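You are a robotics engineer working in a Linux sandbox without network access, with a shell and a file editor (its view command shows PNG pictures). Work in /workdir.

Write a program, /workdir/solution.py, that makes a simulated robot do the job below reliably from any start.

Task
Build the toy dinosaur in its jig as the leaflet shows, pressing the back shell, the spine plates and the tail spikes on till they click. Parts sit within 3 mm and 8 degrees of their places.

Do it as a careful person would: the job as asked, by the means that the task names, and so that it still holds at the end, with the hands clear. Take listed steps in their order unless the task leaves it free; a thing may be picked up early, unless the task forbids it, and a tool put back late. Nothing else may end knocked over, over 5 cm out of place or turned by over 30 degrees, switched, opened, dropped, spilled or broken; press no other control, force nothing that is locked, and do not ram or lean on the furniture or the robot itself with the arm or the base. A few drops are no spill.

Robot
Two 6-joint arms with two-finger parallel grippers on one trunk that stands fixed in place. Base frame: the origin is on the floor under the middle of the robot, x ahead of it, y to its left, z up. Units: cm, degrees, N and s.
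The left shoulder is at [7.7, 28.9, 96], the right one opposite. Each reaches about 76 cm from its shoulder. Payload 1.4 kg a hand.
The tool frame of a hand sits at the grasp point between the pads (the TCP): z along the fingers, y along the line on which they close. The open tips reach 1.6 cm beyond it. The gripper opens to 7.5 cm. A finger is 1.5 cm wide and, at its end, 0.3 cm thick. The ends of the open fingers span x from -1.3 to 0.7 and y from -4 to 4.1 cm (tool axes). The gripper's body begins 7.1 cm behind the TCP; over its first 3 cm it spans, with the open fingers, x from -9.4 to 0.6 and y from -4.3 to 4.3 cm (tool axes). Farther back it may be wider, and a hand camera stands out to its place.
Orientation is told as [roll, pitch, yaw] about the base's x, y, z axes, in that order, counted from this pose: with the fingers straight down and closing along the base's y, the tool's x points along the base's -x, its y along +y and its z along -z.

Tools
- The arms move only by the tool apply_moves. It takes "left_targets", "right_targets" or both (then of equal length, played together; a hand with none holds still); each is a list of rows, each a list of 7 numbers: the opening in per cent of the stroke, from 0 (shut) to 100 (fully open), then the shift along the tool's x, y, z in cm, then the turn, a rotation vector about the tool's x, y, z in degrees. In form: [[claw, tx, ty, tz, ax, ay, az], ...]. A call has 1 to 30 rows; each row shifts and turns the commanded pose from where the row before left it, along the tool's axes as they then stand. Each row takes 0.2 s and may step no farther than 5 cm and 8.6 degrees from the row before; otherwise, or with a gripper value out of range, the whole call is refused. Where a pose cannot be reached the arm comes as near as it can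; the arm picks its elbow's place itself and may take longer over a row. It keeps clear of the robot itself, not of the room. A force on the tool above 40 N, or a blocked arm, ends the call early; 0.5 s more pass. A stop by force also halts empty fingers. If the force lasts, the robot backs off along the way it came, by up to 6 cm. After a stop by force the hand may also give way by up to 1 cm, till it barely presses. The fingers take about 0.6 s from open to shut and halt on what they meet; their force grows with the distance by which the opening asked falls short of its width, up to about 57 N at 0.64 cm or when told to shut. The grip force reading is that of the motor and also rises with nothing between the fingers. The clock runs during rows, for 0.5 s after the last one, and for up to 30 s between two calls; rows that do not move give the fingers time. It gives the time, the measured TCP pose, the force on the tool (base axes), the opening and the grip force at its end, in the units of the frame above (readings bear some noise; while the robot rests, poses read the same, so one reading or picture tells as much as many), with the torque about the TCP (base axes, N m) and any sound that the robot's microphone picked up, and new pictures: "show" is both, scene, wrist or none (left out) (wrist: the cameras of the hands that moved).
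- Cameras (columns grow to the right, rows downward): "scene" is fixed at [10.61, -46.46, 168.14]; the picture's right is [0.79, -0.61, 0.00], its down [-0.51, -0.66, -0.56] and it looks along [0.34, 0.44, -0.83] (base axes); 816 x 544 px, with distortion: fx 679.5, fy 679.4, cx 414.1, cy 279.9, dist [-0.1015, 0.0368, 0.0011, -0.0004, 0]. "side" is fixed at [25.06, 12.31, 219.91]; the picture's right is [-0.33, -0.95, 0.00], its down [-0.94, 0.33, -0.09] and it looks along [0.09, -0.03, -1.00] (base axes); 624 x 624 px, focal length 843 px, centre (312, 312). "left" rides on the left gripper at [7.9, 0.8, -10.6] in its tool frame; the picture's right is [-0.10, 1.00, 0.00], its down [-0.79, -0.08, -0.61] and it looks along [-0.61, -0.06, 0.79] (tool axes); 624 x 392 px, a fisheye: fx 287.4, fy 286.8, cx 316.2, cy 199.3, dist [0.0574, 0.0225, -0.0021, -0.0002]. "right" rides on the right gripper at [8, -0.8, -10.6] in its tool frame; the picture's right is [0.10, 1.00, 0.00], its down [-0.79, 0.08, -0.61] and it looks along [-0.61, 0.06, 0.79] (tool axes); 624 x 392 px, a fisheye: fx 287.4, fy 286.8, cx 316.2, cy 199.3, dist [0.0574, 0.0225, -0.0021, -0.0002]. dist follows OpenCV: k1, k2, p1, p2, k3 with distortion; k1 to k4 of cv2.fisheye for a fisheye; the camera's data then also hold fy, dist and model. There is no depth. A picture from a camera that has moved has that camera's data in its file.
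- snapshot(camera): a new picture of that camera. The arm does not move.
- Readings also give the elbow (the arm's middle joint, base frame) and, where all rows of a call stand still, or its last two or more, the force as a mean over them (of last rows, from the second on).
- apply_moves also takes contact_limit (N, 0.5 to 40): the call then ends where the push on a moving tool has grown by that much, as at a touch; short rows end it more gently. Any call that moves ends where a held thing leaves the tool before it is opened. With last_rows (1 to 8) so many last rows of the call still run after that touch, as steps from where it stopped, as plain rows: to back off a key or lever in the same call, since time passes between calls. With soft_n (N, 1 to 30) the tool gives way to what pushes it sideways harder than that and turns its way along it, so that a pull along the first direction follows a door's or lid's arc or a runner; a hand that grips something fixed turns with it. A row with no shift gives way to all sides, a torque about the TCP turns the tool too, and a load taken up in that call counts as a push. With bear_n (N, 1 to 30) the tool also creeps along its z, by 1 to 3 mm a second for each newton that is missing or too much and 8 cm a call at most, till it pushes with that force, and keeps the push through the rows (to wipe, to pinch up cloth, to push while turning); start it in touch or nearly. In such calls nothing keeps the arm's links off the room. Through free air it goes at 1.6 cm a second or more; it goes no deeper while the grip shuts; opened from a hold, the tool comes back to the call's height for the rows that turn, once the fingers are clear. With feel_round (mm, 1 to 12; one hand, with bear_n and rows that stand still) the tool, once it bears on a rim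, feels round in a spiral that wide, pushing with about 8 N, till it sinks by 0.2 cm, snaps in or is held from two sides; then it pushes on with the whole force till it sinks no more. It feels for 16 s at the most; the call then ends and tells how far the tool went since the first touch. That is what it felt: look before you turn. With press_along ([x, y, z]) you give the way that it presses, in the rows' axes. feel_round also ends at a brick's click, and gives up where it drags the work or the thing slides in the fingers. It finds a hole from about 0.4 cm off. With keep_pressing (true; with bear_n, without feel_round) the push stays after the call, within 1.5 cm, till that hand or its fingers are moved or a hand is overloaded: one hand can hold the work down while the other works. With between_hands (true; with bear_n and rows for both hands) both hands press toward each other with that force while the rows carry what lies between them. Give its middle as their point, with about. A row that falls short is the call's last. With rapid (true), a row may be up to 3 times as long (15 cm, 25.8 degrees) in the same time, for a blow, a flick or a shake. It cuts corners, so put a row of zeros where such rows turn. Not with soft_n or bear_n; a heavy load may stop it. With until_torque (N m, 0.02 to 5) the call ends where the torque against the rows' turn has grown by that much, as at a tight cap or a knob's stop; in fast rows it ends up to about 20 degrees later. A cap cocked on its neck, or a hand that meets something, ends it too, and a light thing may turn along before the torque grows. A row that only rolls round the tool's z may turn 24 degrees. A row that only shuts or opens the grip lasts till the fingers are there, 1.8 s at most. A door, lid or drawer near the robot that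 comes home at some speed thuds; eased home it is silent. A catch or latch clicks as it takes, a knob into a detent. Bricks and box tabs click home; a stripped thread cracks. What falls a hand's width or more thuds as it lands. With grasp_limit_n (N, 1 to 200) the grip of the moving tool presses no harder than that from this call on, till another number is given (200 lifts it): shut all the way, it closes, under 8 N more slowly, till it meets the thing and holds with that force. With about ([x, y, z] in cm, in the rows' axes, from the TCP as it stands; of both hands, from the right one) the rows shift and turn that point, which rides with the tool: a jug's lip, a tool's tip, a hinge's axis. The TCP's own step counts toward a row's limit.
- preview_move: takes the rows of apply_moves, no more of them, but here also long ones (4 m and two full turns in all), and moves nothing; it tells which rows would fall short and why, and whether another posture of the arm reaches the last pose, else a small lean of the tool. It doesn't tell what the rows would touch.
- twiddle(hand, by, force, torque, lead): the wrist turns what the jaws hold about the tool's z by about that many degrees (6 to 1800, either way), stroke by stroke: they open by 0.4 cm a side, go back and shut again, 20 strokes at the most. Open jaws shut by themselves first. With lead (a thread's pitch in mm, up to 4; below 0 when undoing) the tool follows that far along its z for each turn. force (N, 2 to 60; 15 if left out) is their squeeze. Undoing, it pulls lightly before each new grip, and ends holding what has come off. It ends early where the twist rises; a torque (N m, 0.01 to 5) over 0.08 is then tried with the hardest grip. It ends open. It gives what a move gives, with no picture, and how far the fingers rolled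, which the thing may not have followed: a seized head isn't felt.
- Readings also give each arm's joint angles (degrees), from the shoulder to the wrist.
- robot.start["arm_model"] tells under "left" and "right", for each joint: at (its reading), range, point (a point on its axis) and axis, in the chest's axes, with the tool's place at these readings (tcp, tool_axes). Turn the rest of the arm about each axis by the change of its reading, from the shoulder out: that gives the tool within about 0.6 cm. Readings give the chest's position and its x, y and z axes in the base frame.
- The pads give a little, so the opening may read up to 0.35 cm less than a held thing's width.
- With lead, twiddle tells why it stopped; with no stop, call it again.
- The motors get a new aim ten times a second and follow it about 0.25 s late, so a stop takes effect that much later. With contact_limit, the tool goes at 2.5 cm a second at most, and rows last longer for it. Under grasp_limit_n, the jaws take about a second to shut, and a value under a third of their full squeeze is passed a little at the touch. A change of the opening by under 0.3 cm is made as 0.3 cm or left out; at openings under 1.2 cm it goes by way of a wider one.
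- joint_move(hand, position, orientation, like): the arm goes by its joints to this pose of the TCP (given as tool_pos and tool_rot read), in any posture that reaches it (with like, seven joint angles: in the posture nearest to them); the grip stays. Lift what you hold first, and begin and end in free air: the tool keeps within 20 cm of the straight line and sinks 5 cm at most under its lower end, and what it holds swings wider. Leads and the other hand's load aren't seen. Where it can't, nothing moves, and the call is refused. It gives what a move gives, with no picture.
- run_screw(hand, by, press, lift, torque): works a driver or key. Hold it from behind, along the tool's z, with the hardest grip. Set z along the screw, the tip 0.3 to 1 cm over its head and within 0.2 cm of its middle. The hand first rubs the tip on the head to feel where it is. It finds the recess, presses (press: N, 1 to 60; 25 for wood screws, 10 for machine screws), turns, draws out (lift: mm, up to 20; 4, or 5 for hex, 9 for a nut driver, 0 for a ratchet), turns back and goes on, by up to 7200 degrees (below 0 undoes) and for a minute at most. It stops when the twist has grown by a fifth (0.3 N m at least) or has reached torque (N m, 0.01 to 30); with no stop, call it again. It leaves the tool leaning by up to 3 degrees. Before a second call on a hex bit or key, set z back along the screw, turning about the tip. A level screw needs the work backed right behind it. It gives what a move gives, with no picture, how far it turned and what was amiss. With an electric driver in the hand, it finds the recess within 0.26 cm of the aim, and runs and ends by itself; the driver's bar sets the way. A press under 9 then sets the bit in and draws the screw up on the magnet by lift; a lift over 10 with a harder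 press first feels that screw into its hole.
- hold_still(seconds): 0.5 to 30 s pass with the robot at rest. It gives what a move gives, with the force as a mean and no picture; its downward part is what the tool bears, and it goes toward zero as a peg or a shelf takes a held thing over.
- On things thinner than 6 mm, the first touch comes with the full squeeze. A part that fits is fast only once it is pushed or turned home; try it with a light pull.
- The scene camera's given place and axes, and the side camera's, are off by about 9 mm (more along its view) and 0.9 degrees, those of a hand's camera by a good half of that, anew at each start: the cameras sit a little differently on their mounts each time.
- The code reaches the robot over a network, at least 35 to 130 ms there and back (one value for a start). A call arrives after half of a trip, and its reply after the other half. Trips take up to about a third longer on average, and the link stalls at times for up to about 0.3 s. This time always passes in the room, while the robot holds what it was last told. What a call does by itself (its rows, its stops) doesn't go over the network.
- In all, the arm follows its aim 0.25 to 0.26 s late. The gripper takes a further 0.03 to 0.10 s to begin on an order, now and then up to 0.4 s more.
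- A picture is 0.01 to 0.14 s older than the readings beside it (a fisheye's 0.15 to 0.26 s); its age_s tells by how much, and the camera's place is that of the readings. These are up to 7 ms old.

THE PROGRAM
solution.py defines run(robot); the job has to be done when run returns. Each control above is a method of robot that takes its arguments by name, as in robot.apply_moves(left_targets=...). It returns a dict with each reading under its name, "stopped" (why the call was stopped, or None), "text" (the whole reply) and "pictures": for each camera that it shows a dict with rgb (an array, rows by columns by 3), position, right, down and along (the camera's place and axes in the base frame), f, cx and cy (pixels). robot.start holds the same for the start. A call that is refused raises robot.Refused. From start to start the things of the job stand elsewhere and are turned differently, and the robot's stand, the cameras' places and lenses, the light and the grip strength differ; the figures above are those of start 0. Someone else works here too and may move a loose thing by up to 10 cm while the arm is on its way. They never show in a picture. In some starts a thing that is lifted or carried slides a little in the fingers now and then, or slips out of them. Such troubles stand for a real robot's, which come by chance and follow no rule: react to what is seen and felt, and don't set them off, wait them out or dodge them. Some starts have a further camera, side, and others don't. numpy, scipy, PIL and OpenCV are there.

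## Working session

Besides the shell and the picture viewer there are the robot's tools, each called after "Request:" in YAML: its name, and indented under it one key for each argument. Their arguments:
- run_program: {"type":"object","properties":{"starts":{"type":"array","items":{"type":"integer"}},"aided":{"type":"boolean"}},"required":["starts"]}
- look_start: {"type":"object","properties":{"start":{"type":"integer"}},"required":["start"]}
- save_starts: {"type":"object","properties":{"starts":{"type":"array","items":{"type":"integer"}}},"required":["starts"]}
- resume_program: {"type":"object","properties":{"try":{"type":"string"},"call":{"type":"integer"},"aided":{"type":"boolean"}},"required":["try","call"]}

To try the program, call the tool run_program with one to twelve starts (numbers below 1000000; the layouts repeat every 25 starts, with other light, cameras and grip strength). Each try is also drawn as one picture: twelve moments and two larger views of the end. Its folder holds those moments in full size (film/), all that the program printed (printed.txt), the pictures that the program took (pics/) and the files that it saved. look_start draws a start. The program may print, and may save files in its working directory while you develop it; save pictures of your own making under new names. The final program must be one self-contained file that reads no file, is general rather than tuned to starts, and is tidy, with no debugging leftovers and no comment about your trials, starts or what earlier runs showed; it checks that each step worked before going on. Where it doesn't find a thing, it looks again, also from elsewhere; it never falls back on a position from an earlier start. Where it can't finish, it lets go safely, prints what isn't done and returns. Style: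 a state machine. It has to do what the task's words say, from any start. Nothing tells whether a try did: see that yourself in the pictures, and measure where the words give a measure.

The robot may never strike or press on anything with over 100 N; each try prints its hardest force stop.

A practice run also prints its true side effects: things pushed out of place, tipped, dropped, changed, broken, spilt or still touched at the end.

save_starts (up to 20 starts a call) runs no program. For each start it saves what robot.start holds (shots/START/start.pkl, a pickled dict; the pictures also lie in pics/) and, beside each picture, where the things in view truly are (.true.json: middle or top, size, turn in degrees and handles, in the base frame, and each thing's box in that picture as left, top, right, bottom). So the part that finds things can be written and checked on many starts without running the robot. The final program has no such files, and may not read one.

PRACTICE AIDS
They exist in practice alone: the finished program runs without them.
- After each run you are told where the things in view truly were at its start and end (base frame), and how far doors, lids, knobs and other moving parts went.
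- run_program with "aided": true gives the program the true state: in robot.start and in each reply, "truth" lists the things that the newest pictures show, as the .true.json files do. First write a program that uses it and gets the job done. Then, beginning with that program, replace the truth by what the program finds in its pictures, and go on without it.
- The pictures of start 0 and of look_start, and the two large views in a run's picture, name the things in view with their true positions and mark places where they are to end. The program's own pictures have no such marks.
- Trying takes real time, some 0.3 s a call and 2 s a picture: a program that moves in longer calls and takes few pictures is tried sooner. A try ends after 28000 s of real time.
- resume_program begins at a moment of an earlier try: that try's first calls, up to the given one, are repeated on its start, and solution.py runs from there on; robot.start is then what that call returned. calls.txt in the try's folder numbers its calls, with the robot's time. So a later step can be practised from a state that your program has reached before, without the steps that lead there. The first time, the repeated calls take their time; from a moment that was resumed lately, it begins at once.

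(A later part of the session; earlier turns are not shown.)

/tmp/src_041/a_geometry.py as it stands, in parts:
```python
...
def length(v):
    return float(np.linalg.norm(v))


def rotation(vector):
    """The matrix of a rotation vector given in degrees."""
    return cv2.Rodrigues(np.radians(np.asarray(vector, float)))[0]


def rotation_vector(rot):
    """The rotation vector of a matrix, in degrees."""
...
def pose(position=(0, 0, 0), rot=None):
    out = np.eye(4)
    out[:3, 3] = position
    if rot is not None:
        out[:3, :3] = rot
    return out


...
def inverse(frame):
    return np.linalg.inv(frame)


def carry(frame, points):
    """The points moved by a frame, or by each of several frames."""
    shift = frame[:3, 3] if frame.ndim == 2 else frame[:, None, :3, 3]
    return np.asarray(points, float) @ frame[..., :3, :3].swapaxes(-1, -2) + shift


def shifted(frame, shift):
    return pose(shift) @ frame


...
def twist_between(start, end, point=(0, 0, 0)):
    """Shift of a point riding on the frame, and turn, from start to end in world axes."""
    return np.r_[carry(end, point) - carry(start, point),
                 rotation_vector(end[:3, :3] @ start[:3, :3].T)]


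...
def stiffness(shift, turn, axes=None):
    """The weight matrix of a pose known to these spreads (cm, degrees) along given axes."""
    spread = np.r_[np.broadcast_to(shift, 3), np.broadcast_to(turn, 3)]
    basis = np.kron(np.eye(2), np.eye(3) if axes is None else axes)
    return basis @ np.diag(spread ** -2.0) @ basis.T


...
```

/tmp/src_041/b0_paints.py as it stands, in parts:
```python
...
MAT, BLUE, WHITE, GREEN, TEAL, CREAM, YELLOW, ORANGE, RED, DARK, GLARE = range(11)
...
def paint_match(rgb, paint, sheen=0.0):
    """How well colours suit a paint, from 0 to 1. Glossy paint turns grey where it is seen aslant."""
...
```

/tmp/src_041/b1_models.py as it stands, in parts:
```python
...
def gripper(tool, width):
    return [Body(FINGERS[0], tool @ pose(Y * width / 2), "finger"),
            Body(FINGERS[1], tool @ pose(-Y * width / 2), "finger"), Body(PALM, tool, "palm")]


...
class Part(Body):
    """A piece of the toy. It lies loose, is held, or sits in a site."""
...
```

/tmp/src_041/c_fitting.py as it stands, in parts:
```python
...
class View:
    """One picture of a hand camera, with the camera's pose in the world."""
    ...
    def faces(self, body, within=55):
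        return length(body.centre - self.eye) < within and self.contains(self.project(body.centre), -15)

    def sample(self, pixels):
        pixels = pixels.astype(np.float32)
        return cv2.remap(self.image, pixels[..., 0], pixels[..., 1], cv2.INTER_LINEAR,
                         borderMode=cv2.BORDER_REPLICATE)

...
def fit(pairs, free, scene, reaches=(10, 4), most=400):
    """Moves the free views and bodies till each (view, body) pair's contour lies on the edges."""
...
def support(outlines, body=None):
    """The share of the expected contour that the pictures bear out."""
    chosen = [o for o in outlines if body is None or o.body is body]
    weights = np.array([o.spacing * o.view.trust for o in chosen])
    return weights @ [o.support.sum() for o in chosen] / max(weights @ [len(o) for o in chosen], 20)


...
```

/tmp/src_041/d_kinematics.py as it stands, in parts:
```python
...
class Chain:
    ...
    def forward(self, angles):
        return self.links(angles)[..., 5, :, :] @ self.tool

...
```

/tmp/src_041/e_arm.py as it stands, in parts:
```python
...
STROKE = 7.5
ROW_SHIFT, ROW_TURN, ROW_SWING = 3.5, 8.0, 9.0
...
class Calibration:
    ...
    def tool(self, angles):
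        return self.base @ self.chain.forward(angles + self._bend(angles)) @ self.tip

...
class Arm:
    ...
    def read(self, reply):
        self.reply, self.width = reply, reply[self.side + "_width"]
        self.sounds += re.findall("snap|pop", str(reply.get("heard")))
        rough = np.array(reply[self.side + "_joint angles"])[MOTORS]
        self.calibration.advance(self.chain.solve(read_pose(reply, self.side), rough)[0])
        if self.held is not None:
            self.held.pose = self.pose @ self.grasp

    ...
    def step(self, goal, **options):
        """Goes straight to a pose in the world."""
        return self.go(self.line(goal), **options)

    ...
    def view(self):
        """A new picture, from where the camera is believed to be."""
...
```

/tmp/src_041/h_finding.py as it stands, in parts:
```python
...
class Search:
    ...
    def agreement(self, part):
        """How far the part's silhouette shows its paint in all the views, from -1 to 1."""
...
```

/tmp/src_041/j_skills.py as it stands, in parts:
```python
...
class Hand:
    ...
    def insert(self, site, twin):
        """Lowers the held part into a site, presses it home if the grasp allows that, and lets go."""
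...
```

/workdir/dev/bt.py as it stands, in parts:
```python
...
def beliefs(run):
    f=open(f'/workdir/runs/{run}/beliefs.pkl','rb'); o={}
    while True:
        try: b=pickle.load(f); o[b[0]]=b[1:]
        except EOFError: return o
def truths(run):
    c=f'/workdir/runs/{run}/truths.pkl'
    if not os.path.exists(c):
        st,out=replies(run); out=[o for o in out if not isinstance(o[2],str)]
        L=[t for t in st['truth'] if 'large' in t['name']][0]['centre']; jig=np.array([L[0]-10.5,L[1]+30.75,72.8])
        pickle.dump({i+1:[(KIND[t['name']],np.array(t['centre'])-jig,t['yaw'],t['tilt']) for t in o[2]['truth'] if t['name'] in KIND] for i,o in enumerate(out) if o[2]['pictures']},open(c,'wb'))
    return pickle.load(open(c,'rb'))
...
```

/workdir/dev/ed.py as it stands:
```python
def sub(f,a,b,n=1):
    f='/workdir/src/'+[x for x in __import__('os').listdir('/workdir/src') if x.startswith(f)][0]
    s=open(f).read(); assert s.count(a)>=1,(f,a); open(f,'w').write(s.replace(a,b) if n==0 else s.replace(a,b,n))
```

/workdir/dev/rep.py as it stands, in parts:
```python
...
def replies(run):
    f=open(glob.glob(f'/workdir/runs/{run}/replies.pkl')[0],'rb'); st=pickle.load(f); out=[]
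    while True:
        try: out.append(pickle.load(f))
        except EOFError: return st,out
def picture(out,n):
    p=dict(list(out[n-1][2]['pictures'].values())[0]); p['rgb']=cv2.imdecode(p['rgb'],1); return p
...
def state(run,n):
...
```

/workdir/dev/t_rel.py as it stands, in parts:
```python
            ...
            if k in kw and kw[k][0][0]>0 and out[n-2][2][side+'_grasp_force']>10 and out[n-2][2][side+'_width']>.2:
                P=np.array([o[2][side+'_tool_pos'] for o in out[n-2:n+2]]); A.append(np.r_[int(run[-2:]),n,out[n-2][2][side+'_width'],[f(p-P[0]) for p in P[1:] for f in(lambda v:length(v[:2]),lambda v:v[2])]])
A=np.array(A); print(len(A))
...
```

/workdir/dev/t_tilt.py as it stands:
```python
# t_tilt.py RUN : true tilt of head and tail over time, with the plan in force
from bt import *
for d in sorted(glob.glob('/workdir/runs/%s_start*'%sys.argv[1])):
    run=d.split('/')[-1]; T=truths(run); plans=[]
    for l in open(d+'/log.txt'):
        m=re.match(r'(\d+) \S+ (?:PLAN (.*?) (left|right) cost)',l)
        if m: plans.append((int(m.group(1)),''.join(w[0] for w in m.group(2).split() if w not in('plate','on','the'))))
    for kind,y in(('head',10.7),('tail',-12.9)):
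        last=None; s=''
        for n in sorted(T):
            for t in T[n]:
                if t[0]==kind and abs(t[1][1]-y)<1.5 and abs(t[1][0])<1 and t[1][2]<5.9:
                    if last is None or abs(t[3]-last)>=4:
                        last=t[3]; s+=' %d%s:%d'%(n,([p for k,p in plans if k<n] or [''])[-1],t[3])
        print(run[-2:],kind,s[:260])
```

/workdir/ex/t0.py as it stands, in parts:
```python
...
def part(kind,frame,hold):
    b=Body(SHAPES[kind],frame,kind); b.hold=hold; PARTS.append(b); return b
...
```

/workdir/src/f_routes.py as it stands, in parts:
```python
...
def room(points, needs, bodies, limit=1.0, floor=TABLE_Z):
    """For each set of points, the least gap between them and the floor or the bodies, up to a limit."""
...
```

```bash
cd /workdir/dev && python3 t_tilt.py 041 | cut -c1-200; cat bt.py; cat fin.py; python3 fin.py 041 | cut -c1-200
```

```text
60 head  497h:0
60 tail  604t:0
61 head  480h:3
61 tail  537t:1
62 head  449h:2 1300sh:69 1312sh:90 1453sh:110 1477sh:115 1532sh:127 1535sh:123 1567sh:162
62 tail  514t:0
63 head  543h:0 550h:23 1204sh:27 1243sh:37 1257sh:1
63 tail  609t:11 1075mb:0
64 head  472h:0
64 tail  533t:1
65 head  445h:1
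65 tail  525t:0
66 head  458h:1
66 tail  560t:0 1676ts:14 1678ts:0
67 head  538h:0
67 tail  594t:1 1534sh:12 1574sh:20 1576sh:12 1617sh:24 1619sh:13 1621sh:0 1633sh:10 1636sh:0 1687sh:12 1691sh:0 1704sh:4 1724sh:18 1727sh:7 1729sh:0 1741sh:5 1745sh:0 1798sh:15
68 head  448h:0
68 tail  508t:1
69 head  490h:2
69 tail  599t:0
70 head  540h:3
70 tail  600t:1
71 head  582h:1
71 tail  693t:1
# bt.py RUN_startN from to : belief vs truth at each 'seat' (or all looks with 'all'); errors = belief - truth in mm, world axes
from rep import *
import re
KIND={'back shell':'back','belly shell':'belly','dinosaur leg':'leg','dinosaur head':'head','dinosaur tail':'tail','small spine plate':'small plate','medium spine plate':'medium plate','large spine plate':'large plate','tail spike':'spike'}
def beliefs(run):
    f=open(f'/workdir/runs/{run}/beliefs.pkl','rb'); o={}
    while True:
        try: b=pickle.load(f); o[b[0]]=b[1:]
        except EOFError: return o
def truths(run):
    c=f'/workdir/runs/{run}/truths.pkl'
    if not os.path.exists(c):
        st,out=replies(run); out=[o for o in out if not isinstance(o[2],str)]
        L=[t for t in st['truth'] if 'large' in t['name']][0]['centre']; jig=np.array([L[0]-10.5,L[1]+30.75,72.8])
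        pickle.dump({i+1:[(KIND[t['name']],np.array(t['centre'])-jig,t['yaw'],t['tilt']) for t in o[2]['truth'] if t['name'] in KIND] for i,o in enumerate(out) if o[2]['pictures']},open(c,'wb'))
    return pickle.load(open(c,'rb'))
def match(T,name,frame):
    c=carry(frame,SHAPES[name].centre); m=[t for t in T if t[0]==name]
    if not m: return None
    t=min(m,key=lambda t:length(t[1]-c)); return c-t[1],(heading(frame[:3,0])-t[2]-90*(name=='leg')+90)%180-90,np.degrees(np.arccos(min(frame[2,2],1))),t[3]
def fmt(m): return 'none' if m is None else '(%4.1f %4.1f %4.1f y%2.0f t%.0f/%d)'%(*(10*m[0]),*m[1:])
if __name__=='__main__':
    run=sys.argv[1]; a,b=int(sys.argv[2]),int(sys.argv[3]); B,T=beliefs(run),truths(run); host=None
    for l in open(f'/workdir/runs/{run}/log.txt'):
        w=l.split()
        if not w[0].isdigit(): continue
        n=int(w[0])
        if w[2] in('PLAN','REPLAN'):
            to=l.split(' to ')[1]; host=(re.search(r'on the (\w+)',to) or [0,'tail' if 'spike' in to else 'belly'])[1]
            if a<=n<=b: print(n,' '.join(w[2:8]),'->',to[:25],l[l.find('[['):].strip()[:60])
        if not a<=n<=b or n not in B: continue
        if w[2]=='seat' or len(sys.argv)>4 and w[2].startswith('look#'):
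            side,tool,parts=B[n]; held=[p for p in parts if p[2]]; h=[p for p in parts if p[0]==host]
            print(n,side[0],*(['held',fmt(match(T[n],*held[0][:2]))] if held else []),host,fmt(match(T[n],*h[0][:2])) if h else '',' '.join(w[2:])[:45] if w[2]=='seat' else '')
# fin.py RUN : last truth of each part relative to its ideal place (mm, deg)
from bt import *
for f in sorted(glob.glob('/workdir/runs/%s*/log.txt'%sys.argv[1])):
    run=f.split('/')[3]
    if 'is built' not in open(f.replace('log.txt','printed.txt')).read(): continue
    T=truths(run); ns=sorted(T)[-2:]; o=[run[-3:]]
    for step in make_steps()[:6]:
        for s in step:
            m=[m for n in ns if (m:=match(T[n],s.kind,s.ideal)) and length(m[0])<1.5]
            if not m: o.append(s.kind[:2]+'?'); continue
            m=m[-1]; o.append('%s(%.0f,%.0f,%.0f%s%s)'%(s.kind[:2],*(-10*m[0]+0.01),' y%.0f'%m[1] if abs(m[1])>2.5 else '',' t%d'%m[3] if m[3]>2 else ''))
    print(*o)
t61 be(0,2,-1) le(1,1,1) le(-1,1,-0 y3) le(1,1,1 y-3) le(-1,1,-0) he(-1,3,1) ta(-1,2,0) ba(0,2,0) sm(0,2,1) me(0,2,1) la(0,2,1) me(0,2,1) sm(0,2,1) sm(0,2,0) me(0,2,0) sm(-1,2,1)
t63 be(0,2,-1) le(1,1,1 y-4) le(-1,1,-0) le(-0,2,1) le(-1,1,-0) he(1,2,1) ta(-1,2,0) ba(0,2,0) sm(0,2,1) me(0,2,1) la(0,2,1) me(-1,2,1) sm(-1,2,1) sm(1,2,0) me(-1,2,0) sm(-1,2,1)
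t64 be(0,2,-1) le(1,1,1) le(-1,1,-0) le(2,-0,1 y-3) le(0,1,1) he(-1,1,1) ta(2,1,0) ba(0,2,0) sm(0,2,1) me(0,2,1) la(0,2,1 y-3) me(1,2,1) sm(1,2,1) sm(-1,1,0) me(1,2,0) sm(2,2,1)
t66 be(1,2,-1) le(1,2,-0) le(0,2,1) le(1,2,-0 y-3) le(0,2,-0) he(-1,3,1) ta(1,2,0) ba(1,2,0) sm(0,2,1) me(1,2,1) la(1,2,1) me(1,2,1) sm(1,2,1) sm(-1,3,1) me(1,2,0) sm(1,2,1)
t68 be(1,2,-1) le(2,2,-0 y3) le(0,1,1) le(2,1,-0) le(0,2,-0) he(2,2,1) ta(2,2,0) ba(1,2,0) sm(1,2,1) me(1,2,1) la(1,2,1) me(1,2,1) sm(1,2,1) sm(1,2,0) me(2,2,0) sm(2,2,1)
t69 be(1,-1,-1) le(2,-1,-0) le(0,-1,-0) le(2,-1,-0) le(1,-1,-0) he(1,-1,1) ta(2,-1,0) ba(1,-1,0) sm(1,-1,1) me(1,-1,1) la(1,-1,1) me(1,-1,1) sm(2,-1,1) sm(1,-2,0) me(2,-1,0) sm(2,-1,1)
t71 be(0,-0,-1) le(1,-0,-0) le(-1,1,-0) le(2,-0,-0) le(0,1,1) he(0,1,1) ta(2,0,0) ba(0,-0,0) sm(0,-0,1) me(0,-0,1) la(0,-0,1) me(1,-0,1) sm(1,-0,1) sm(0,-0,0) me(1,0,0) sm(2,0,1)
```

```bash
cd /workdir/dev && cat t_roll.py; python3 t_roll.py 041 | cut -c1-190 | head -70
```

```text
import sys,re,glob
for run in sys.argv[1:]:
  for d in sorted(glob.glob('/workdir/runs/%s_start*'%run)):
    dest=None
    for line in open(d+'/log.txt'):
        m=re.search(r'PLAN (.*?) (left|right) cost .* to (.*?) \[.*\] .*?\[\[(.*)\]\]',line)
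        if m: dest,side,gr=m.group(3),m.group(2),m.group(4); gr=re.findall(r'-?\d+\.\d+',gr)
        m=re.search(r'REPLAN cost .* to (.*?) \[',line)
        if m: dest=m.group(1)
        if ' enter ' in line and dest and ('on the head' in dest or 'on the tail' in dest):
            print(d[-2:],side[0],dest.split()[0][0]+dest.split()[-1][0],'F' if abs(float(gr[1]))>.9 else 'E',re.sub(r'\|.*?\]',']',re.sub(r'\(\d+\)','',line.strip().replace('   enter',''))) [:150])
60 r sh F 1088 1224s 12,7,42 3,-10,-2 > [-0.4 0.4 1.0] -49 b10 b10 [-0.4 0.4 1.0] 4.3
60 r mt F 1151 1290s 1,-2,6 -0,-1,2 > [0.6 -0.1 0.2] -49 b2 b2 [0.6 -0.1 0.2] 4.0
60 r st F 1225 1388s 12,4,5 4,2,2 > [0.4 0.7 1.1] -47 b11 b11 [0.4 0.7 1.1] 5.4
61 l sh F 1118 1256s 7,0,4 -12,2,-3 > [0.4 -0.2 1.0] -50 b10 b10 [0.4 -0.2 1.0] 6.7
61 r mt F 1178 1322s 7,7,9 -3,-4,-2 > [0.1 -0.5 0.4] -47 b4 b4 [0.1 -0.5 0.4] 6.0
61 r st F 1245 1393s -4,5,7 1,8,3 > [-0.6 1.1 0.5] -49 b5 b5 [-0.6 1.1 0.5] 4.5
62 r mt F 1238 1394s -4,-6,5 -5,-6,3 > [0.5 0.1 -0.3] -2 b-3 b-3 [0.5 0.1 -0.3] 1.9
62 l sh F 1298 1463s -3,-2,7 5,-3,4 > [4.1 -0.8 6.7] -36 b66 f5,6,-4 f6,7,-5 f6,8,-6 f12,7,-8 b-41 [9.7 -1.5 -4.1] 2.0
62 l sh F 1451 1641s 4,-2,6 -23,0,-2 > [2.3 0.4 1.7] -42 b17 b17 [2.3 0.4 1.7] 3.6
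62 l sh F 1475 1666s -4,9,21 -7,8,1 > [3.7 1.3 -0.4] -41 b-4 b-4 [3.7 1.3 -0.4] 5.9
62 l sh F 1506 1706s 2,4,5 0,6,-5 > [3.7 0.1 0.8] -55 b8 b8 [3.7 0.1 0.8] 3.9
62 l sh F 1530 1729s 3,-1,18 -1,-1,-2 > [4.1 1.1 -1.3] 0 b-13 b-13 [4.1 1.1 -1.3] 1.7
62 l sh F 1557 1756s -0,-2,6 -1,-4,-8 > [1.7 0.7 -1.4] 0 b-14 b-14 [1.7 0.7 -1.4] 1.9
63 r sh F 1202 1472s -3,-4,7 -3,-3,6 > [-0.3 0.1 7.8] -49 b77 f4,-2,2 f7,-3,3 f14,-0,2 f15,1,4 b79 [-0.6 -1.1 7.9] 3.6
63 r sh F 1241 1508s 7,3,7 -10,-10,-14 > [-1.0 0.5 5.5] -42 b54 f2,-2,-0 f5,-2,-1 f8,2,0 f9,2,0 b55 [-1.5 -0.0 5.5] 4.6
63 r sh F 1301 1575s -12,-14,8 -13,-10,2 > [-0.4 -1.6 1.4] -42 b14 b14 [-0.4 -1.6 1.4] 3.9
63 r mt F 1362 1644s 9,2,6 -1,0,-5 > [0.4 0.7 0.8] -55 b8 b8 [0.4 0.7 0.8] 5.5
63 r st F 1920 2324s 1,-4,8 -11,-4,1 > [-0.2 -0.6 1.5] -36 b15 b15 [-0.2 -0.6 1.5] 4.7
64 l sh F 1046 1142s -11,-6,4 -3,2,1 > [1.2 0.4 1.2] -42 b12 b12 [1.2 0.4 1.2] 4.7
64 r mt F 1106 1207s -9,9,31 -18,-1,-1 > [-0.7 0.6 0.1] -50 b1 b1 [-0.7 0.6 0.1] 5.5
64 r st F 1166 1280s -11,-14,18 5,1,-3 > [0.8 0.9 1.4] -47 b14 b14 [0.8 0.9 1.4] 3.3
65 l st E 1353 1482s 1,-4,7 -1,2,2 > [0.5 -1.2 2.3] -46 b13 b13 [0.3 -1.6 1.3] 3.6
66 l sh F 1398 1622s 1,-6,5 2,-4,7 > [0.2 -0.0 7.9] -51 b76 f2,-2,-2 f4,-4,-3 f4,-2,-2 f21,-0,1 b74 [-0.0 -1.9 7.4] 3.4
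66 l sh F 1424 1650s 8,2,8 -8,0,-5 > [-0.6 1.4 1.8] -48 b18 b18 [-0.6 1.4 1.8] 2.9
66 r mt F 1495 1730s 2,5,10 1,-0,-0 > [1.1 0.9 6.7] -39 b57 f1,2,2 f3,1,2 f5,1,1 f16,6,6 b-1 [-1.5 2.3 -0.1] 3.9
66 r st F 1559 1796s -1,-3,12 -13,3,-3 > [-0.8 0.5 1.2] -44 b12 b12 [-0.8 0.5 1.2] 3.8
67 r mt E 1428 1582s -8,-9,2 > [0.6 -0.3 7.4] -79 b63 f1,-2,-1 f5,-4,2 f3,-6,-1 f7,-9,0 b67 [-5.1 -5.8 6.7] 2.3
67 r mt E 1454 1608s 12,7,22 3,3,-3 > [-1.0 1.0 -0.3] -16 b-3 b-3 [-1.0 1.0 -0.3] 3.0
67 r mt E 1534 1720s 109,18,178 > [10.5 1.8 25.0] -55 HIGH
67 r mt E 1572 1756s -0,2,17 -1,2,19 > [-1.6 0.3 9.1] -58 b80 f4,-4,0 f4,-3,0 f9,-5,1 f26,0,4 b85 [-0.6 -0.4 8.5] 5.4
67 r mt E 1615 1804s -24,2,7 9,10,10 > [0.3 1.1 8.2] -48 b77 f-1,-2,-1 f-3,-3,-3 f6,1,-1 f11,-1,1 b77 [2.0 2.0 7.7] 4.8
67 r mt E 1633 1822s 84,24,181 > [7.5 3.6 25.3] -98 HIGH
67 r mt E 1665 1853s -3,-2,8 0,1,-1 > [-0.6 -0.8 6.1] -40 b50 f-3,0,-1 f-3,-1,-2 f2,-3,-1 f9,-11,-1 b50 [-1.0 -2.1 5.0] 4.3
67 r mt E 1687 1883s 140,54,167 > [11.0 5.4 23.9] -119 HIGH
67 r mt E 1722 1916s 5,4,20 2,-0,1 > [1.6 0.1 6.9] -41 b61 f-0,-2,1 f5,-1,1 f4,-2,2 f12,-2,5 b65 [2.1 -0.2 6.5] 2.9
67 r mt E 1741 1936s 74,-2,178 > [6.5 2.0 25.0] -118 HIGH
67 r mt E 1774 1974s 2,3,16 -1,2,-1 > [-0.6 -2.0 5.7] -36 b54 f-1,-3,-6 f-0,-3,-5 f3,-6,-3 f0,-7,-3 b47 [-1.7 -2.3 4.7] 3.8
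67 r mt E 1798 1998s 141,28,163 > [13.7 2.8 23.5] -63 HIGH
67 r mt E 1840 2037s 2,6,5 4,5,7 > [-1.1 0.5 7.9] -46 b73 f8,-3,3 f6,-5,-1 f14,-4,-2 f18,-5,3 b73 [0.3 -0.0 7.3] 3.2
67 r mt E 1876 2079s 7,8,24 10,9,26 > [0.4 0.9 9.8] -50 b86 f2,-2,-2 f6,1,2 f16,-1,5 f17,-1,3 b89 [1.6 1.3 8.9] 3.7
67 r mt E 1914 2115s 1,7,12 2,-10,14 > [-0.7 0.3 8.6] -46 b73 f-1,1,-0 f8,1,-1 f9,-2,-2 f16,-3,-8 b65 [0.5 1.6 6.5] 3.3
67 r mt E 2309 2886s -4,18,190 > [-0.8 1.8 26.2] -150 HIGH
67 r mt E 2325 2902s 5,37,196 > [-1.0 3.8 26.8] -115 HIGH
67 r mt E 2346 2931s 13,-12,189 > [0.7 -1.2 26.1] -130 HIGH
67 r mt E 2390 2986s 1,2,4 -0,3,3 > [-0.4 0.3 7.4] -37 b63 f3,-2,8 f5,-10,13 f8,-17,22 f23,-12,57 b105 [0.5 -0.1 10.5] 5.3
67 r mt E 2421 3016s 3,-1,4 3,1,2 > [-1.1 0.6 7.4] -43 b63 f3,-2,6 f4,-7,16 f-3,-1,35 f21,-23,106 b138 [-0.4 -1.8 13.8] 6.3
68 l sh F 1017 1051s 6,0,9 -8,1,3 > [0.1 0.2 1.2] -54 b12 b12 [0.1 0.2 1.2] 7.2
68 r mt F 1088 1125s 1,1,8 2,0,2 > [0.6 0.9 0.7] -49 b7 b7 [0.6 0.9 0.7] 5.5
68 r st F 1156 1212s -7,-1,9 -10,-7,-3 > [0.8 0.9 1.7] -52 b17 b17 [0.8 0.9 1.7] 5.4
69 l sh F 1101 1296s 10,-2,17 -13,-3,-0 > [0.1 0.1 1.5] -50 b15 b15 [0.1 0.1 1.5] 6.1
69 r mt F 1164 1363s 9,0,9 5,-2,2 > [0.6 -0.7 1.2] -36 b12 b12 [0.6 -0.7 1.2] 3.9
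69 r st F 1226 1431s 7,3,10 -6,-7,-6 > [-0.5 -0.7 0.6] -36 b6 b6 [-0.5 -0.7 0.6] 3.7
70 l sh F 1129 1239s -8,-3,5 -10,-1,1 > [1.1 -0.7 0.3] -49 b3 b3 [1.1 -0.7 0.3] 6.0
70 r mt F 1191 1304s 6,4,7 -5,-9,-14 > [0.3 -0.3 1.1] -46 b11 b11 [0.3 -0.3 1.1] 4.8
70 r st F 1249 1368s -1,2,9 3,7,2 > [0.3 0.8 0.8] -46 b8 b8 [0.3 0.8 0.8] 4.8
71 r mt E 1529 1841s -5,-1,22 -4,-4,1 > [-0.6 -0.8 -0.1] -2 b-1 b-1 [-0.6 -0.8 -0.1] 1.7
71 l sh E 1663 2058s 1,4,10 -2,1,-2 > [1.5 -0.8 0.9] -36 b9 b9 [1.5 -0.8 0.9] 3.3
71 r mt F 1775 2172s -5,-0,11 -10,-2,-14 > [0.8 0.4 1.2] -41 b12 b12 [0.8 0.4 1.2] 2.6
71 r st F 1944 2354s -8,-6,7 -9,-1,-4 > [0.6 1.0 0.9] -51 b9 b9 [0.6 1.0 0.9] 3.5
```

```bash
cd /workdir/dev && cat > /tmp/e1.py <<'EOF'
import sys; sys.path.insert(0,'/workdir/dev')
from ed import sub
# glare
sub('b0','''def glare(rgb):
    """How nearly colours are burnt out, as white and cream can be, from 0 to 1."""
    return np.clip((np.minimum(rgb[..., 0], rgb[..., 1]) - 228) / 14, 0, 1) * (rgb[..., 2] > 190)
''','''def burnt(rgb, level=216):
    """How nearly red and green are burnt out, from 0 to 1."""
    return np.clip((np.minimum(rgb[..., 0], rgb[..., 1]) - level) / 14, 0, 1)


def glare(rgb):
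    """How nearly colours are burnt out altogether, as white and cream can be."""
    return burnt(rgb, 228) * (rgb[..., 2] > 190)
''')
sub('b0','''    match = np.maximum(match, glare(rgb) * ((paint == WHITE) | (paint == CREAM)))
''','''    match = np.maximum(match, glare(rgb) * ((paint == WHITE) | (paint == CREAM)))
    match = np.maximum(match, burnt(rgb) * (rgb[..., 2] < rgb[..., 1] - 32) * (paint == YELLOW))
''')
sub('g','''        return free.mean() > 0.7 and paint_match(view.sample(pixels[None, free])[0], part.paint).mean() < 0.2
''','''        colours = view.sample(pixels[None])[0, free]
        return free.mean() > 0.7 and np.maximum(paint_match(colours, part.paint), burnt(colours)).mean() < 0.2
''')
sub('h','''            hidden |= mat & (view.paints != MAT)
''','''            hidden |= mat & (view.paints != MAT)
        if paint == YELLOW:
            hidden |= burnt(view.image) > 0.8
''')
# seated
sub('h','''self.agreement(part) < 0.6:
                continue''','''self.agreement(part) < 0.3:
                continue''')
sub('h','''            if quality > 0.28:
''','''            if quality > 0.28 and self.agreement(part) > 0.6:
''')
# eased moves
sub('e','''    def follow(self, postures, **options):
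        """Commands the joints through these postures. Returns whether they got to the last."""
        rows, reached = [], []
        for posture in np.clip(postures, *self.chain.usable):
            start = reached[-1] if reached else self.command
            count = 1
            while True:
                between = np.linspace(start, posture, count + 1)
                frames = self.chain.forward(between)
                steps = [inverse(a) @ b for a, b in zip(frames, frames[1:])]
                steps = np.array([np.r_[step[:3, 3], rotation_vector(step[:3, :3])] for step in steps])
                excess = (np.linalg.norm(steps.reshape(-1, 2, 3), axis=2) / [ROW_SHIFT, ROW_TURN]).max()
                excess = max(excess, np.abs(posture - start).max() / count / ROW_SWING)
                if excess <= 1:
                    break
                count = int(count * excess) + 1
            rows += [[100 * self.opening / STROKE, *step] for step in steps.round(5).tolist()]
            reached += list(between[1:])
        for first in range(0, len(rows), 30):
            self.read(self.robot.apply_moves(**{self.side + "_targets": rows[first:first + 30]},
                                             **{"show": "none", **options}))
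            self.command = reached[min(first + 30, len(rows)) - 1]
''','''    def stretches(self, start, goal):
        """Lists of (row, posture) that lead to a goal. Each starts and ends slowly, or the soft arm would swing."""
        count = 1
        while count <= MOST_ROWS:
            speeds = np.minimum(np.minimum(np.arange(count), np.arange(count)[::-1]) + 1, 4)
            between = start + np.outer(np.cumsum([0, *speeds]) / speeds.sum(), goal - start)
            frames = self.chain.forward(between)
            steps = [inverse(a) @ b for a, b in zip(frames, frames[1:])]
            steps = np.array([np.r_[step[:3, 3], rotation_vector(step[:3, :3])] for step in steps])
            excess = (np.linalg.norm(steps.reshape(-1, 2, 3), axis=2) / [ROW_SHIFT, ROW_TURN]).max()
            excess = max(excess, np.abs(np.diff(between, axis=0)).max() / ROW_SWING)
            if excess <= 1:
                return [list(zip(np.insert(steps.round(5), 0, 100 * self.opening / STROKE, 1).tolist(), between[1:]))]
            count = int(count * excess) + 1
        return self.stretches(start, (start + goal) / 2) + self.stretches((start + goal) / 2, goal)

    def follow(self, postures, **options):
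        """Commands the joints through these postures. Returns whether they got to the last."""
        calls, postures = [[]], np.clip(postures, *self.chain.usable)
        for stretch in itertools.chain(*map(self.stretches, [self.command, *postures], postures)):
            if len(calls[-1]) + len(stretch) > MOST_ROWS:
                calls.append([])
            calls[-1] += stretch
        for call in calls:
            self.read(self.robot.apply_moves(**{self.side + "_targets": [row for row, _ in call]},
                                             **{"show": "none", **options}))
            self.command = call[-1][1]
''')
sub('e','''ROW_SHIFT, ROW_TURN, ROW_SWING = 3.5, 8.0, 9.0
''','''ROW_SHIFT, ROW_TURN, ROW_SWING, MOST_ROWS = 3.5, 8.0, 9.0, 30
''')
sub('e','''        self.follow([self.command], show="wrist")
''','''        for _ in range(3):
            before = self.pose
            self.follow([self.command], show="wrist")
            if length(twist_between(before, self.pose)[:3]) < 0.25:
                break
''')
sub('e','''"""A new picture, from where the camera is believed to be."""''','''"""A new picture, taken at rest, from where the camera is believed to be."""''')
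sub('f','''            return np.repeat(route, [1, 2, 2, 1], axis=0)''','''            return route''')
sub('f','''np.min([room(carry(arm.calibration.tool(postures), points), needs, bodies, 2.0),''','''np.min([0.75 * room(carry(arm.calibration.tool(postures), points), needs, bodies, 2.7),''')
EOF
python3 /tmp/e1.py; cat lib.py; cat > t_pm.py <<'EOF'
from rep import *
o=[]
for run in ('041_start61','041_start65','041_start68'):
    st,out=replies(run); out=[x for x in out if not isinstance(x[2],str)]
    for a,b in zip(out,out[1:]):
        for side in b[2]['pictures']:
            o.append(length(np.array(a[2][side+'_tool_pos'])-b[2][side+'_tool_pos']))
print(len(o),np.percentile(o,[50,70,80,90,95,98,100]).round(2))
EOF
python3 t_pm.py; sed -n '/^def make_head/,/^def make_spike/p;/^class Body/,/^class Part/p' ../src/b1_models.py ../src/a_geometry.py | head -70
```

```text
import sys,glob,pickle,os,json,time
sys.path.insert(0,'/workdir')
os.environ.setdefault('OMP_NUM_THREADS','1'); os.environ.setdefault('OPENBLAS_NUM_THREADS','1')
for _f in sorted(glob.glob('/workdir/src/*.py')): exec(compile(open(_f).read(),_f,'exec'))
from mont import mont
np.set_printoptions(precision=3,suppress=True,linewidth=170)
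def campose(p):
    u,_,v=np.linalg.svd(np.array([p['right'],p['down'],p['along']]).T); return pose(p['position'],u@v)
def greyworld(rgb):
    c=chroma(rgb[::3,::3].astype(float)).reshape(-1,2); b=rgb[::3,::3].mean(2).ravel()
    c=c[(b>90)&(b<235)]; m=np.zeros(2)
    for r in (.2,.12,.07,.05):
        k=np.linalg.norm(c-m,axis=1)<r
        if k.sum()>50: m=np.median(c[k],0)
    return m
def draw(view,outlines,scale=3,box=None,found=False,gamma=.8):
    if box is None:
        P=np.vstack([view.project(carry(o.body.pose,o.points)) for o in outlines]); box=np.r_[P.min(0)-8,P.max(0)+8]
    x0,y0,x1,y1=np.clip(box,0,[624,392,624,392]).astype(int)
    im=(255*np.clip(view.image[y0:y1,x0:x1,::-1]/255,0,1)**gamma).astype(np.uint8)
    if scale>20: scale=scale/max(im.shape[:2])
    im=cv2.resize(im,None,fx=scale,fy=scale,interpolation=cv2.INTER_CUBIC)
    for o in outlines:
        for p,s in zip(view.project(carry(o.body.pose,o.points)),o.support):
            q=((p-[x0,y0]+.5)*scale-.5)*16
            cv2.circle(im,(int(q[0]),int(q[1])),14,(255,255,0) if s>.3 else (0,0,255),-1,cv2.LINE_AA,4)
    return im
def note(*w): pass
def pictures(): return 0
def show(t): return '[%s|%s]' % (' '.join('%.1f' % (10 * v) for v in t[:3]), ' '.join('%.1f' % v for v in t[3:]))
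def checkpoint(*a): pass
def belief(*a): pass
669 [0.01 0.01 0.02 0.05 0.08 0.15 0.54]
def make_head():
    """The origin lies under the face that carries the stud; x points to the snout."""
    rings = [section(*s, 2.83, 20) for s in (
        (0, 1.19, 0, 2.58), (2.08, 1.0, 0.32, 2.42), (3.63, 0.865, 0.38, 2.12), (4.89, 1.07, 0, 2.24),
        (6.41, 0.915, 0.05, 1.75), (7.48, 0.63, 0.15, 1.27), (7.81, 0.24, 0.44, 0.97))]
    return Shape([(np.vstack(rings[a:b]), GREEN) for a, b in ((0, 2), (1, 3), (2, 4), (3, 5), (4, 7))]
                 + stud(1.05, 0.45, 0.52, 0.775, 0.2) + [boss(*NECK_SLOT, GREEN)], [slot(*NECK_SLOT)])


def make_tail():
    """The origin lies under the face that carries the stud; x points to the club."""
    rings = [section(*s, 20) for s in (
        (0, 1.185, 0, 2.59, 2.85), (3.23, 1.005, 0.03, 2.14, 2.85), (6.21, 0.825, 0.04, 1.57, 2.85),
        (7.27, 1.595, 0, 1.45, 4.8), (11.22, 1.595, 0, 1.47, 4.8), (12.07, 0.7, 0.37, 1.13, 4.8),
        (12.19, 0.25, 0.51, 0.93, 4.8))]
    return Shape([(np.vstack(rings[a:b]), GREEN) for a, b in ((0, 3), (2, 4), (3, 7))]
                 + stud(1.05, 0.45, 0.52, 0.775, 0.2) + [boss(*s, GREEN) for s in TAIL_SLOTS],
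                 [slot(*s) for s in TAIL_SLOTS] + [(circle(hole, 0.225), Z) for hole in CLUB_HOLES])


def make_plate(half_width, height, paint):
    """The origin is the middle of the shoulder over the tab; x runs along the plate."""
    edge = [(0.7, 0.15, 0), (half_width, 0.15, 0.466 * height), (0.16, 0.15, height)]
    face = [(0.64, 0.25, 0.06), (half_width - 0.08, 0.25, 0.466 * height), (0.11, 0.25, height - 0.08)]
    return Shape([(np.vstack(mirrored(edge + face)), paint), (box(-0.4, 0.4, -0.15, 0.15, -0.7, 0.1), paint)])


def make_spike():
class Body:
    """A shape at a pose. Fitting moves it about its pivot, held by its prior."""

    def __init__(self, shape, frame, name=""):
        self.shape, self.pose, self.name = shape, frame, name
        self.pivot = shape.centre
        self.prior = None

    @property
    def centre(self):
        return carry(self.pose, self.shape.centre)

    @property
    def root(self):
        """The body that this one moves with."""
        return self
```

```bash
cd /workdir/dev && cat > t_rl.py <<'EOF'
# t_rl.py : quality of head/tail fits from rolled starts vs true tilt
from bt import *
def rolled(frame,a): return frame@pose(Z*1.05,rotation(X*a))@pose(-Z*1.05)
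def roll(p): return rotation_vector((inverse(p.site.ideal)@p.pose)[:3,:3])[0]
for spec in sys.argv[1:]:
    run,a,z,step=spec.split(':'); st,out=replies(run); out=[o for o in out if not isinstance(o[2],str)]; B,T=beliefs(run),truths(run)
    ns=[n for n in sorted(B) if int(a)<=n<=int(z)][::int(step)]
    for n in ns:
        b=state(run,n+40); side,tool,parts=B[n]; arm=[x for x in b.arms if x.side==side][0]; r=out[n-1][2]
        v=View(picture(out,n),tool@arm.mount,arm.balance); v.riders=gripper(inverse(arm.mount),r[side+'_width'])
        bodies=b.scene.bench+[Part(q[0],q[1]) for q in parts if q[0] not in('head','tail')]
        for p in b.scene.parts:
            if p.name in('head','tail') and p.site is not None and v.faces(p,26) and any(q[0]==p.name and q[4] for q in parts):
                m=match(T[n],p.name,p.site.ideal); res=[]
                if m is None: continue
                for ang,sl in((0,0),(0,-.2),(0,.2),(-15,0),(15,0),(-32,0),(32,0)):
                    p.pose=shifted(rolled(p.site.ideal,ang),Y*sl); p.prior=(rolled(p.site.ideal,ang),stiffness([0.15,0.18,0.01 if ang==0 else .05],[0.7,4,2.5]))
                    o=fit([(v,p)],[p],bodies,(6,4)); res.append((support(o),roll(p),sum(len(x)*x.spacing for x in o)))
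                u=max(res[:3]); k=max(res[3:])
                print(run[-2:],n,p.name[0],'d%.0f'%length(v.eye-p.centre),'true',m[3],'px%.0f'%u[2],'un %.2f %.0f'%u[:2],'ro %.2f %.0f'%k[:2],'<<<' if k[0]>u[0]+.02 else '')
EOF
python3 t_rl.py 041_start63:545:1300:4 041_start62:1290:1480:2 041_start61:470:1300:5 2>&1 | cut -c1-100
```

```text
63 550 h d16 true 23 px368 un 0.45 -2 ro 0.69 -25 <<<
63 613 h d18 true 23 px380 un 0.54 -6 ro 0.77 -23 <<<
63 694 h d16 true 23 px262 un 0.32 3 ro 0.60 -23 <<<
63 736 t d24 true 11 px21 un 0.70 1 ro 0.63 18 
63 806 h d21 true 25 px51 un 0.68 -1 ro 0.67 -29 
63 871 h d23 true 25 px165 un 0.53 -5 ro 0.62 -27 <<<
63 899 h d26 true 25 px33 un 0.73 0 ro 0.73 -12 
63 927 h d22 true 25 px21 un 0.77 5 ro 0.75 15 
63 1060 t d24 true 10 px40 un 0.79 7 ro 0.72 15 
63 1114 t d22 true 0 px56 un 0.79 -0 ro 0.71 10 
63 1152 t d25 true 0 px0 un 0.00 0 ro 0.00 32 
63 1204 h d17 true 27 px154 un 0.64 -0 ro 0.73 -25 <<<
63 1243 h d16 true 37 px196 un 0.50 -3 ro 0.66 -37 <<<
62 1300 h d14 true 69 px402 un 0.27 -2 ro 0.26 -22 
62 1312 h d17 true 90 px364 un 0.41 4 ro 0.48 46 <<<
62 1431 h d15 true 90 px238 un 0.47 2 ro 0.47 -8 
62 1453 h d13 true 110 px350 un 0.28 6 ro 0.38 20 <<<
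62 1457 h d15 true 110 px258 un 0.44 2 ro 0.45 27 
62 1477 h d13 true 115 px320 un 0.31 -2 ro 0.41 27 <<<
61 550 t d19 true 0 px562 un 0.88 -0 ro 0.87 -1 
61 587 t d26 true 0 px0 un 0.00 0 ro 0.06 32 <<<
61 672 h d25 true 0 px184 un 0.83 0 ro 0.81 2 
61 937 t d26 true 0 px0 un 0.00 0 ro 0.00 32 
61 1103 h d14 true 0 px416 un 0.69 -0 ro 0.68 -1 
61 1247 t d15 true 0 px492 un 0.84 0 ro 0.84 1 
61 1294 t d19 true 0 px358 un 0.84 -0 ro 0.84 0 
```

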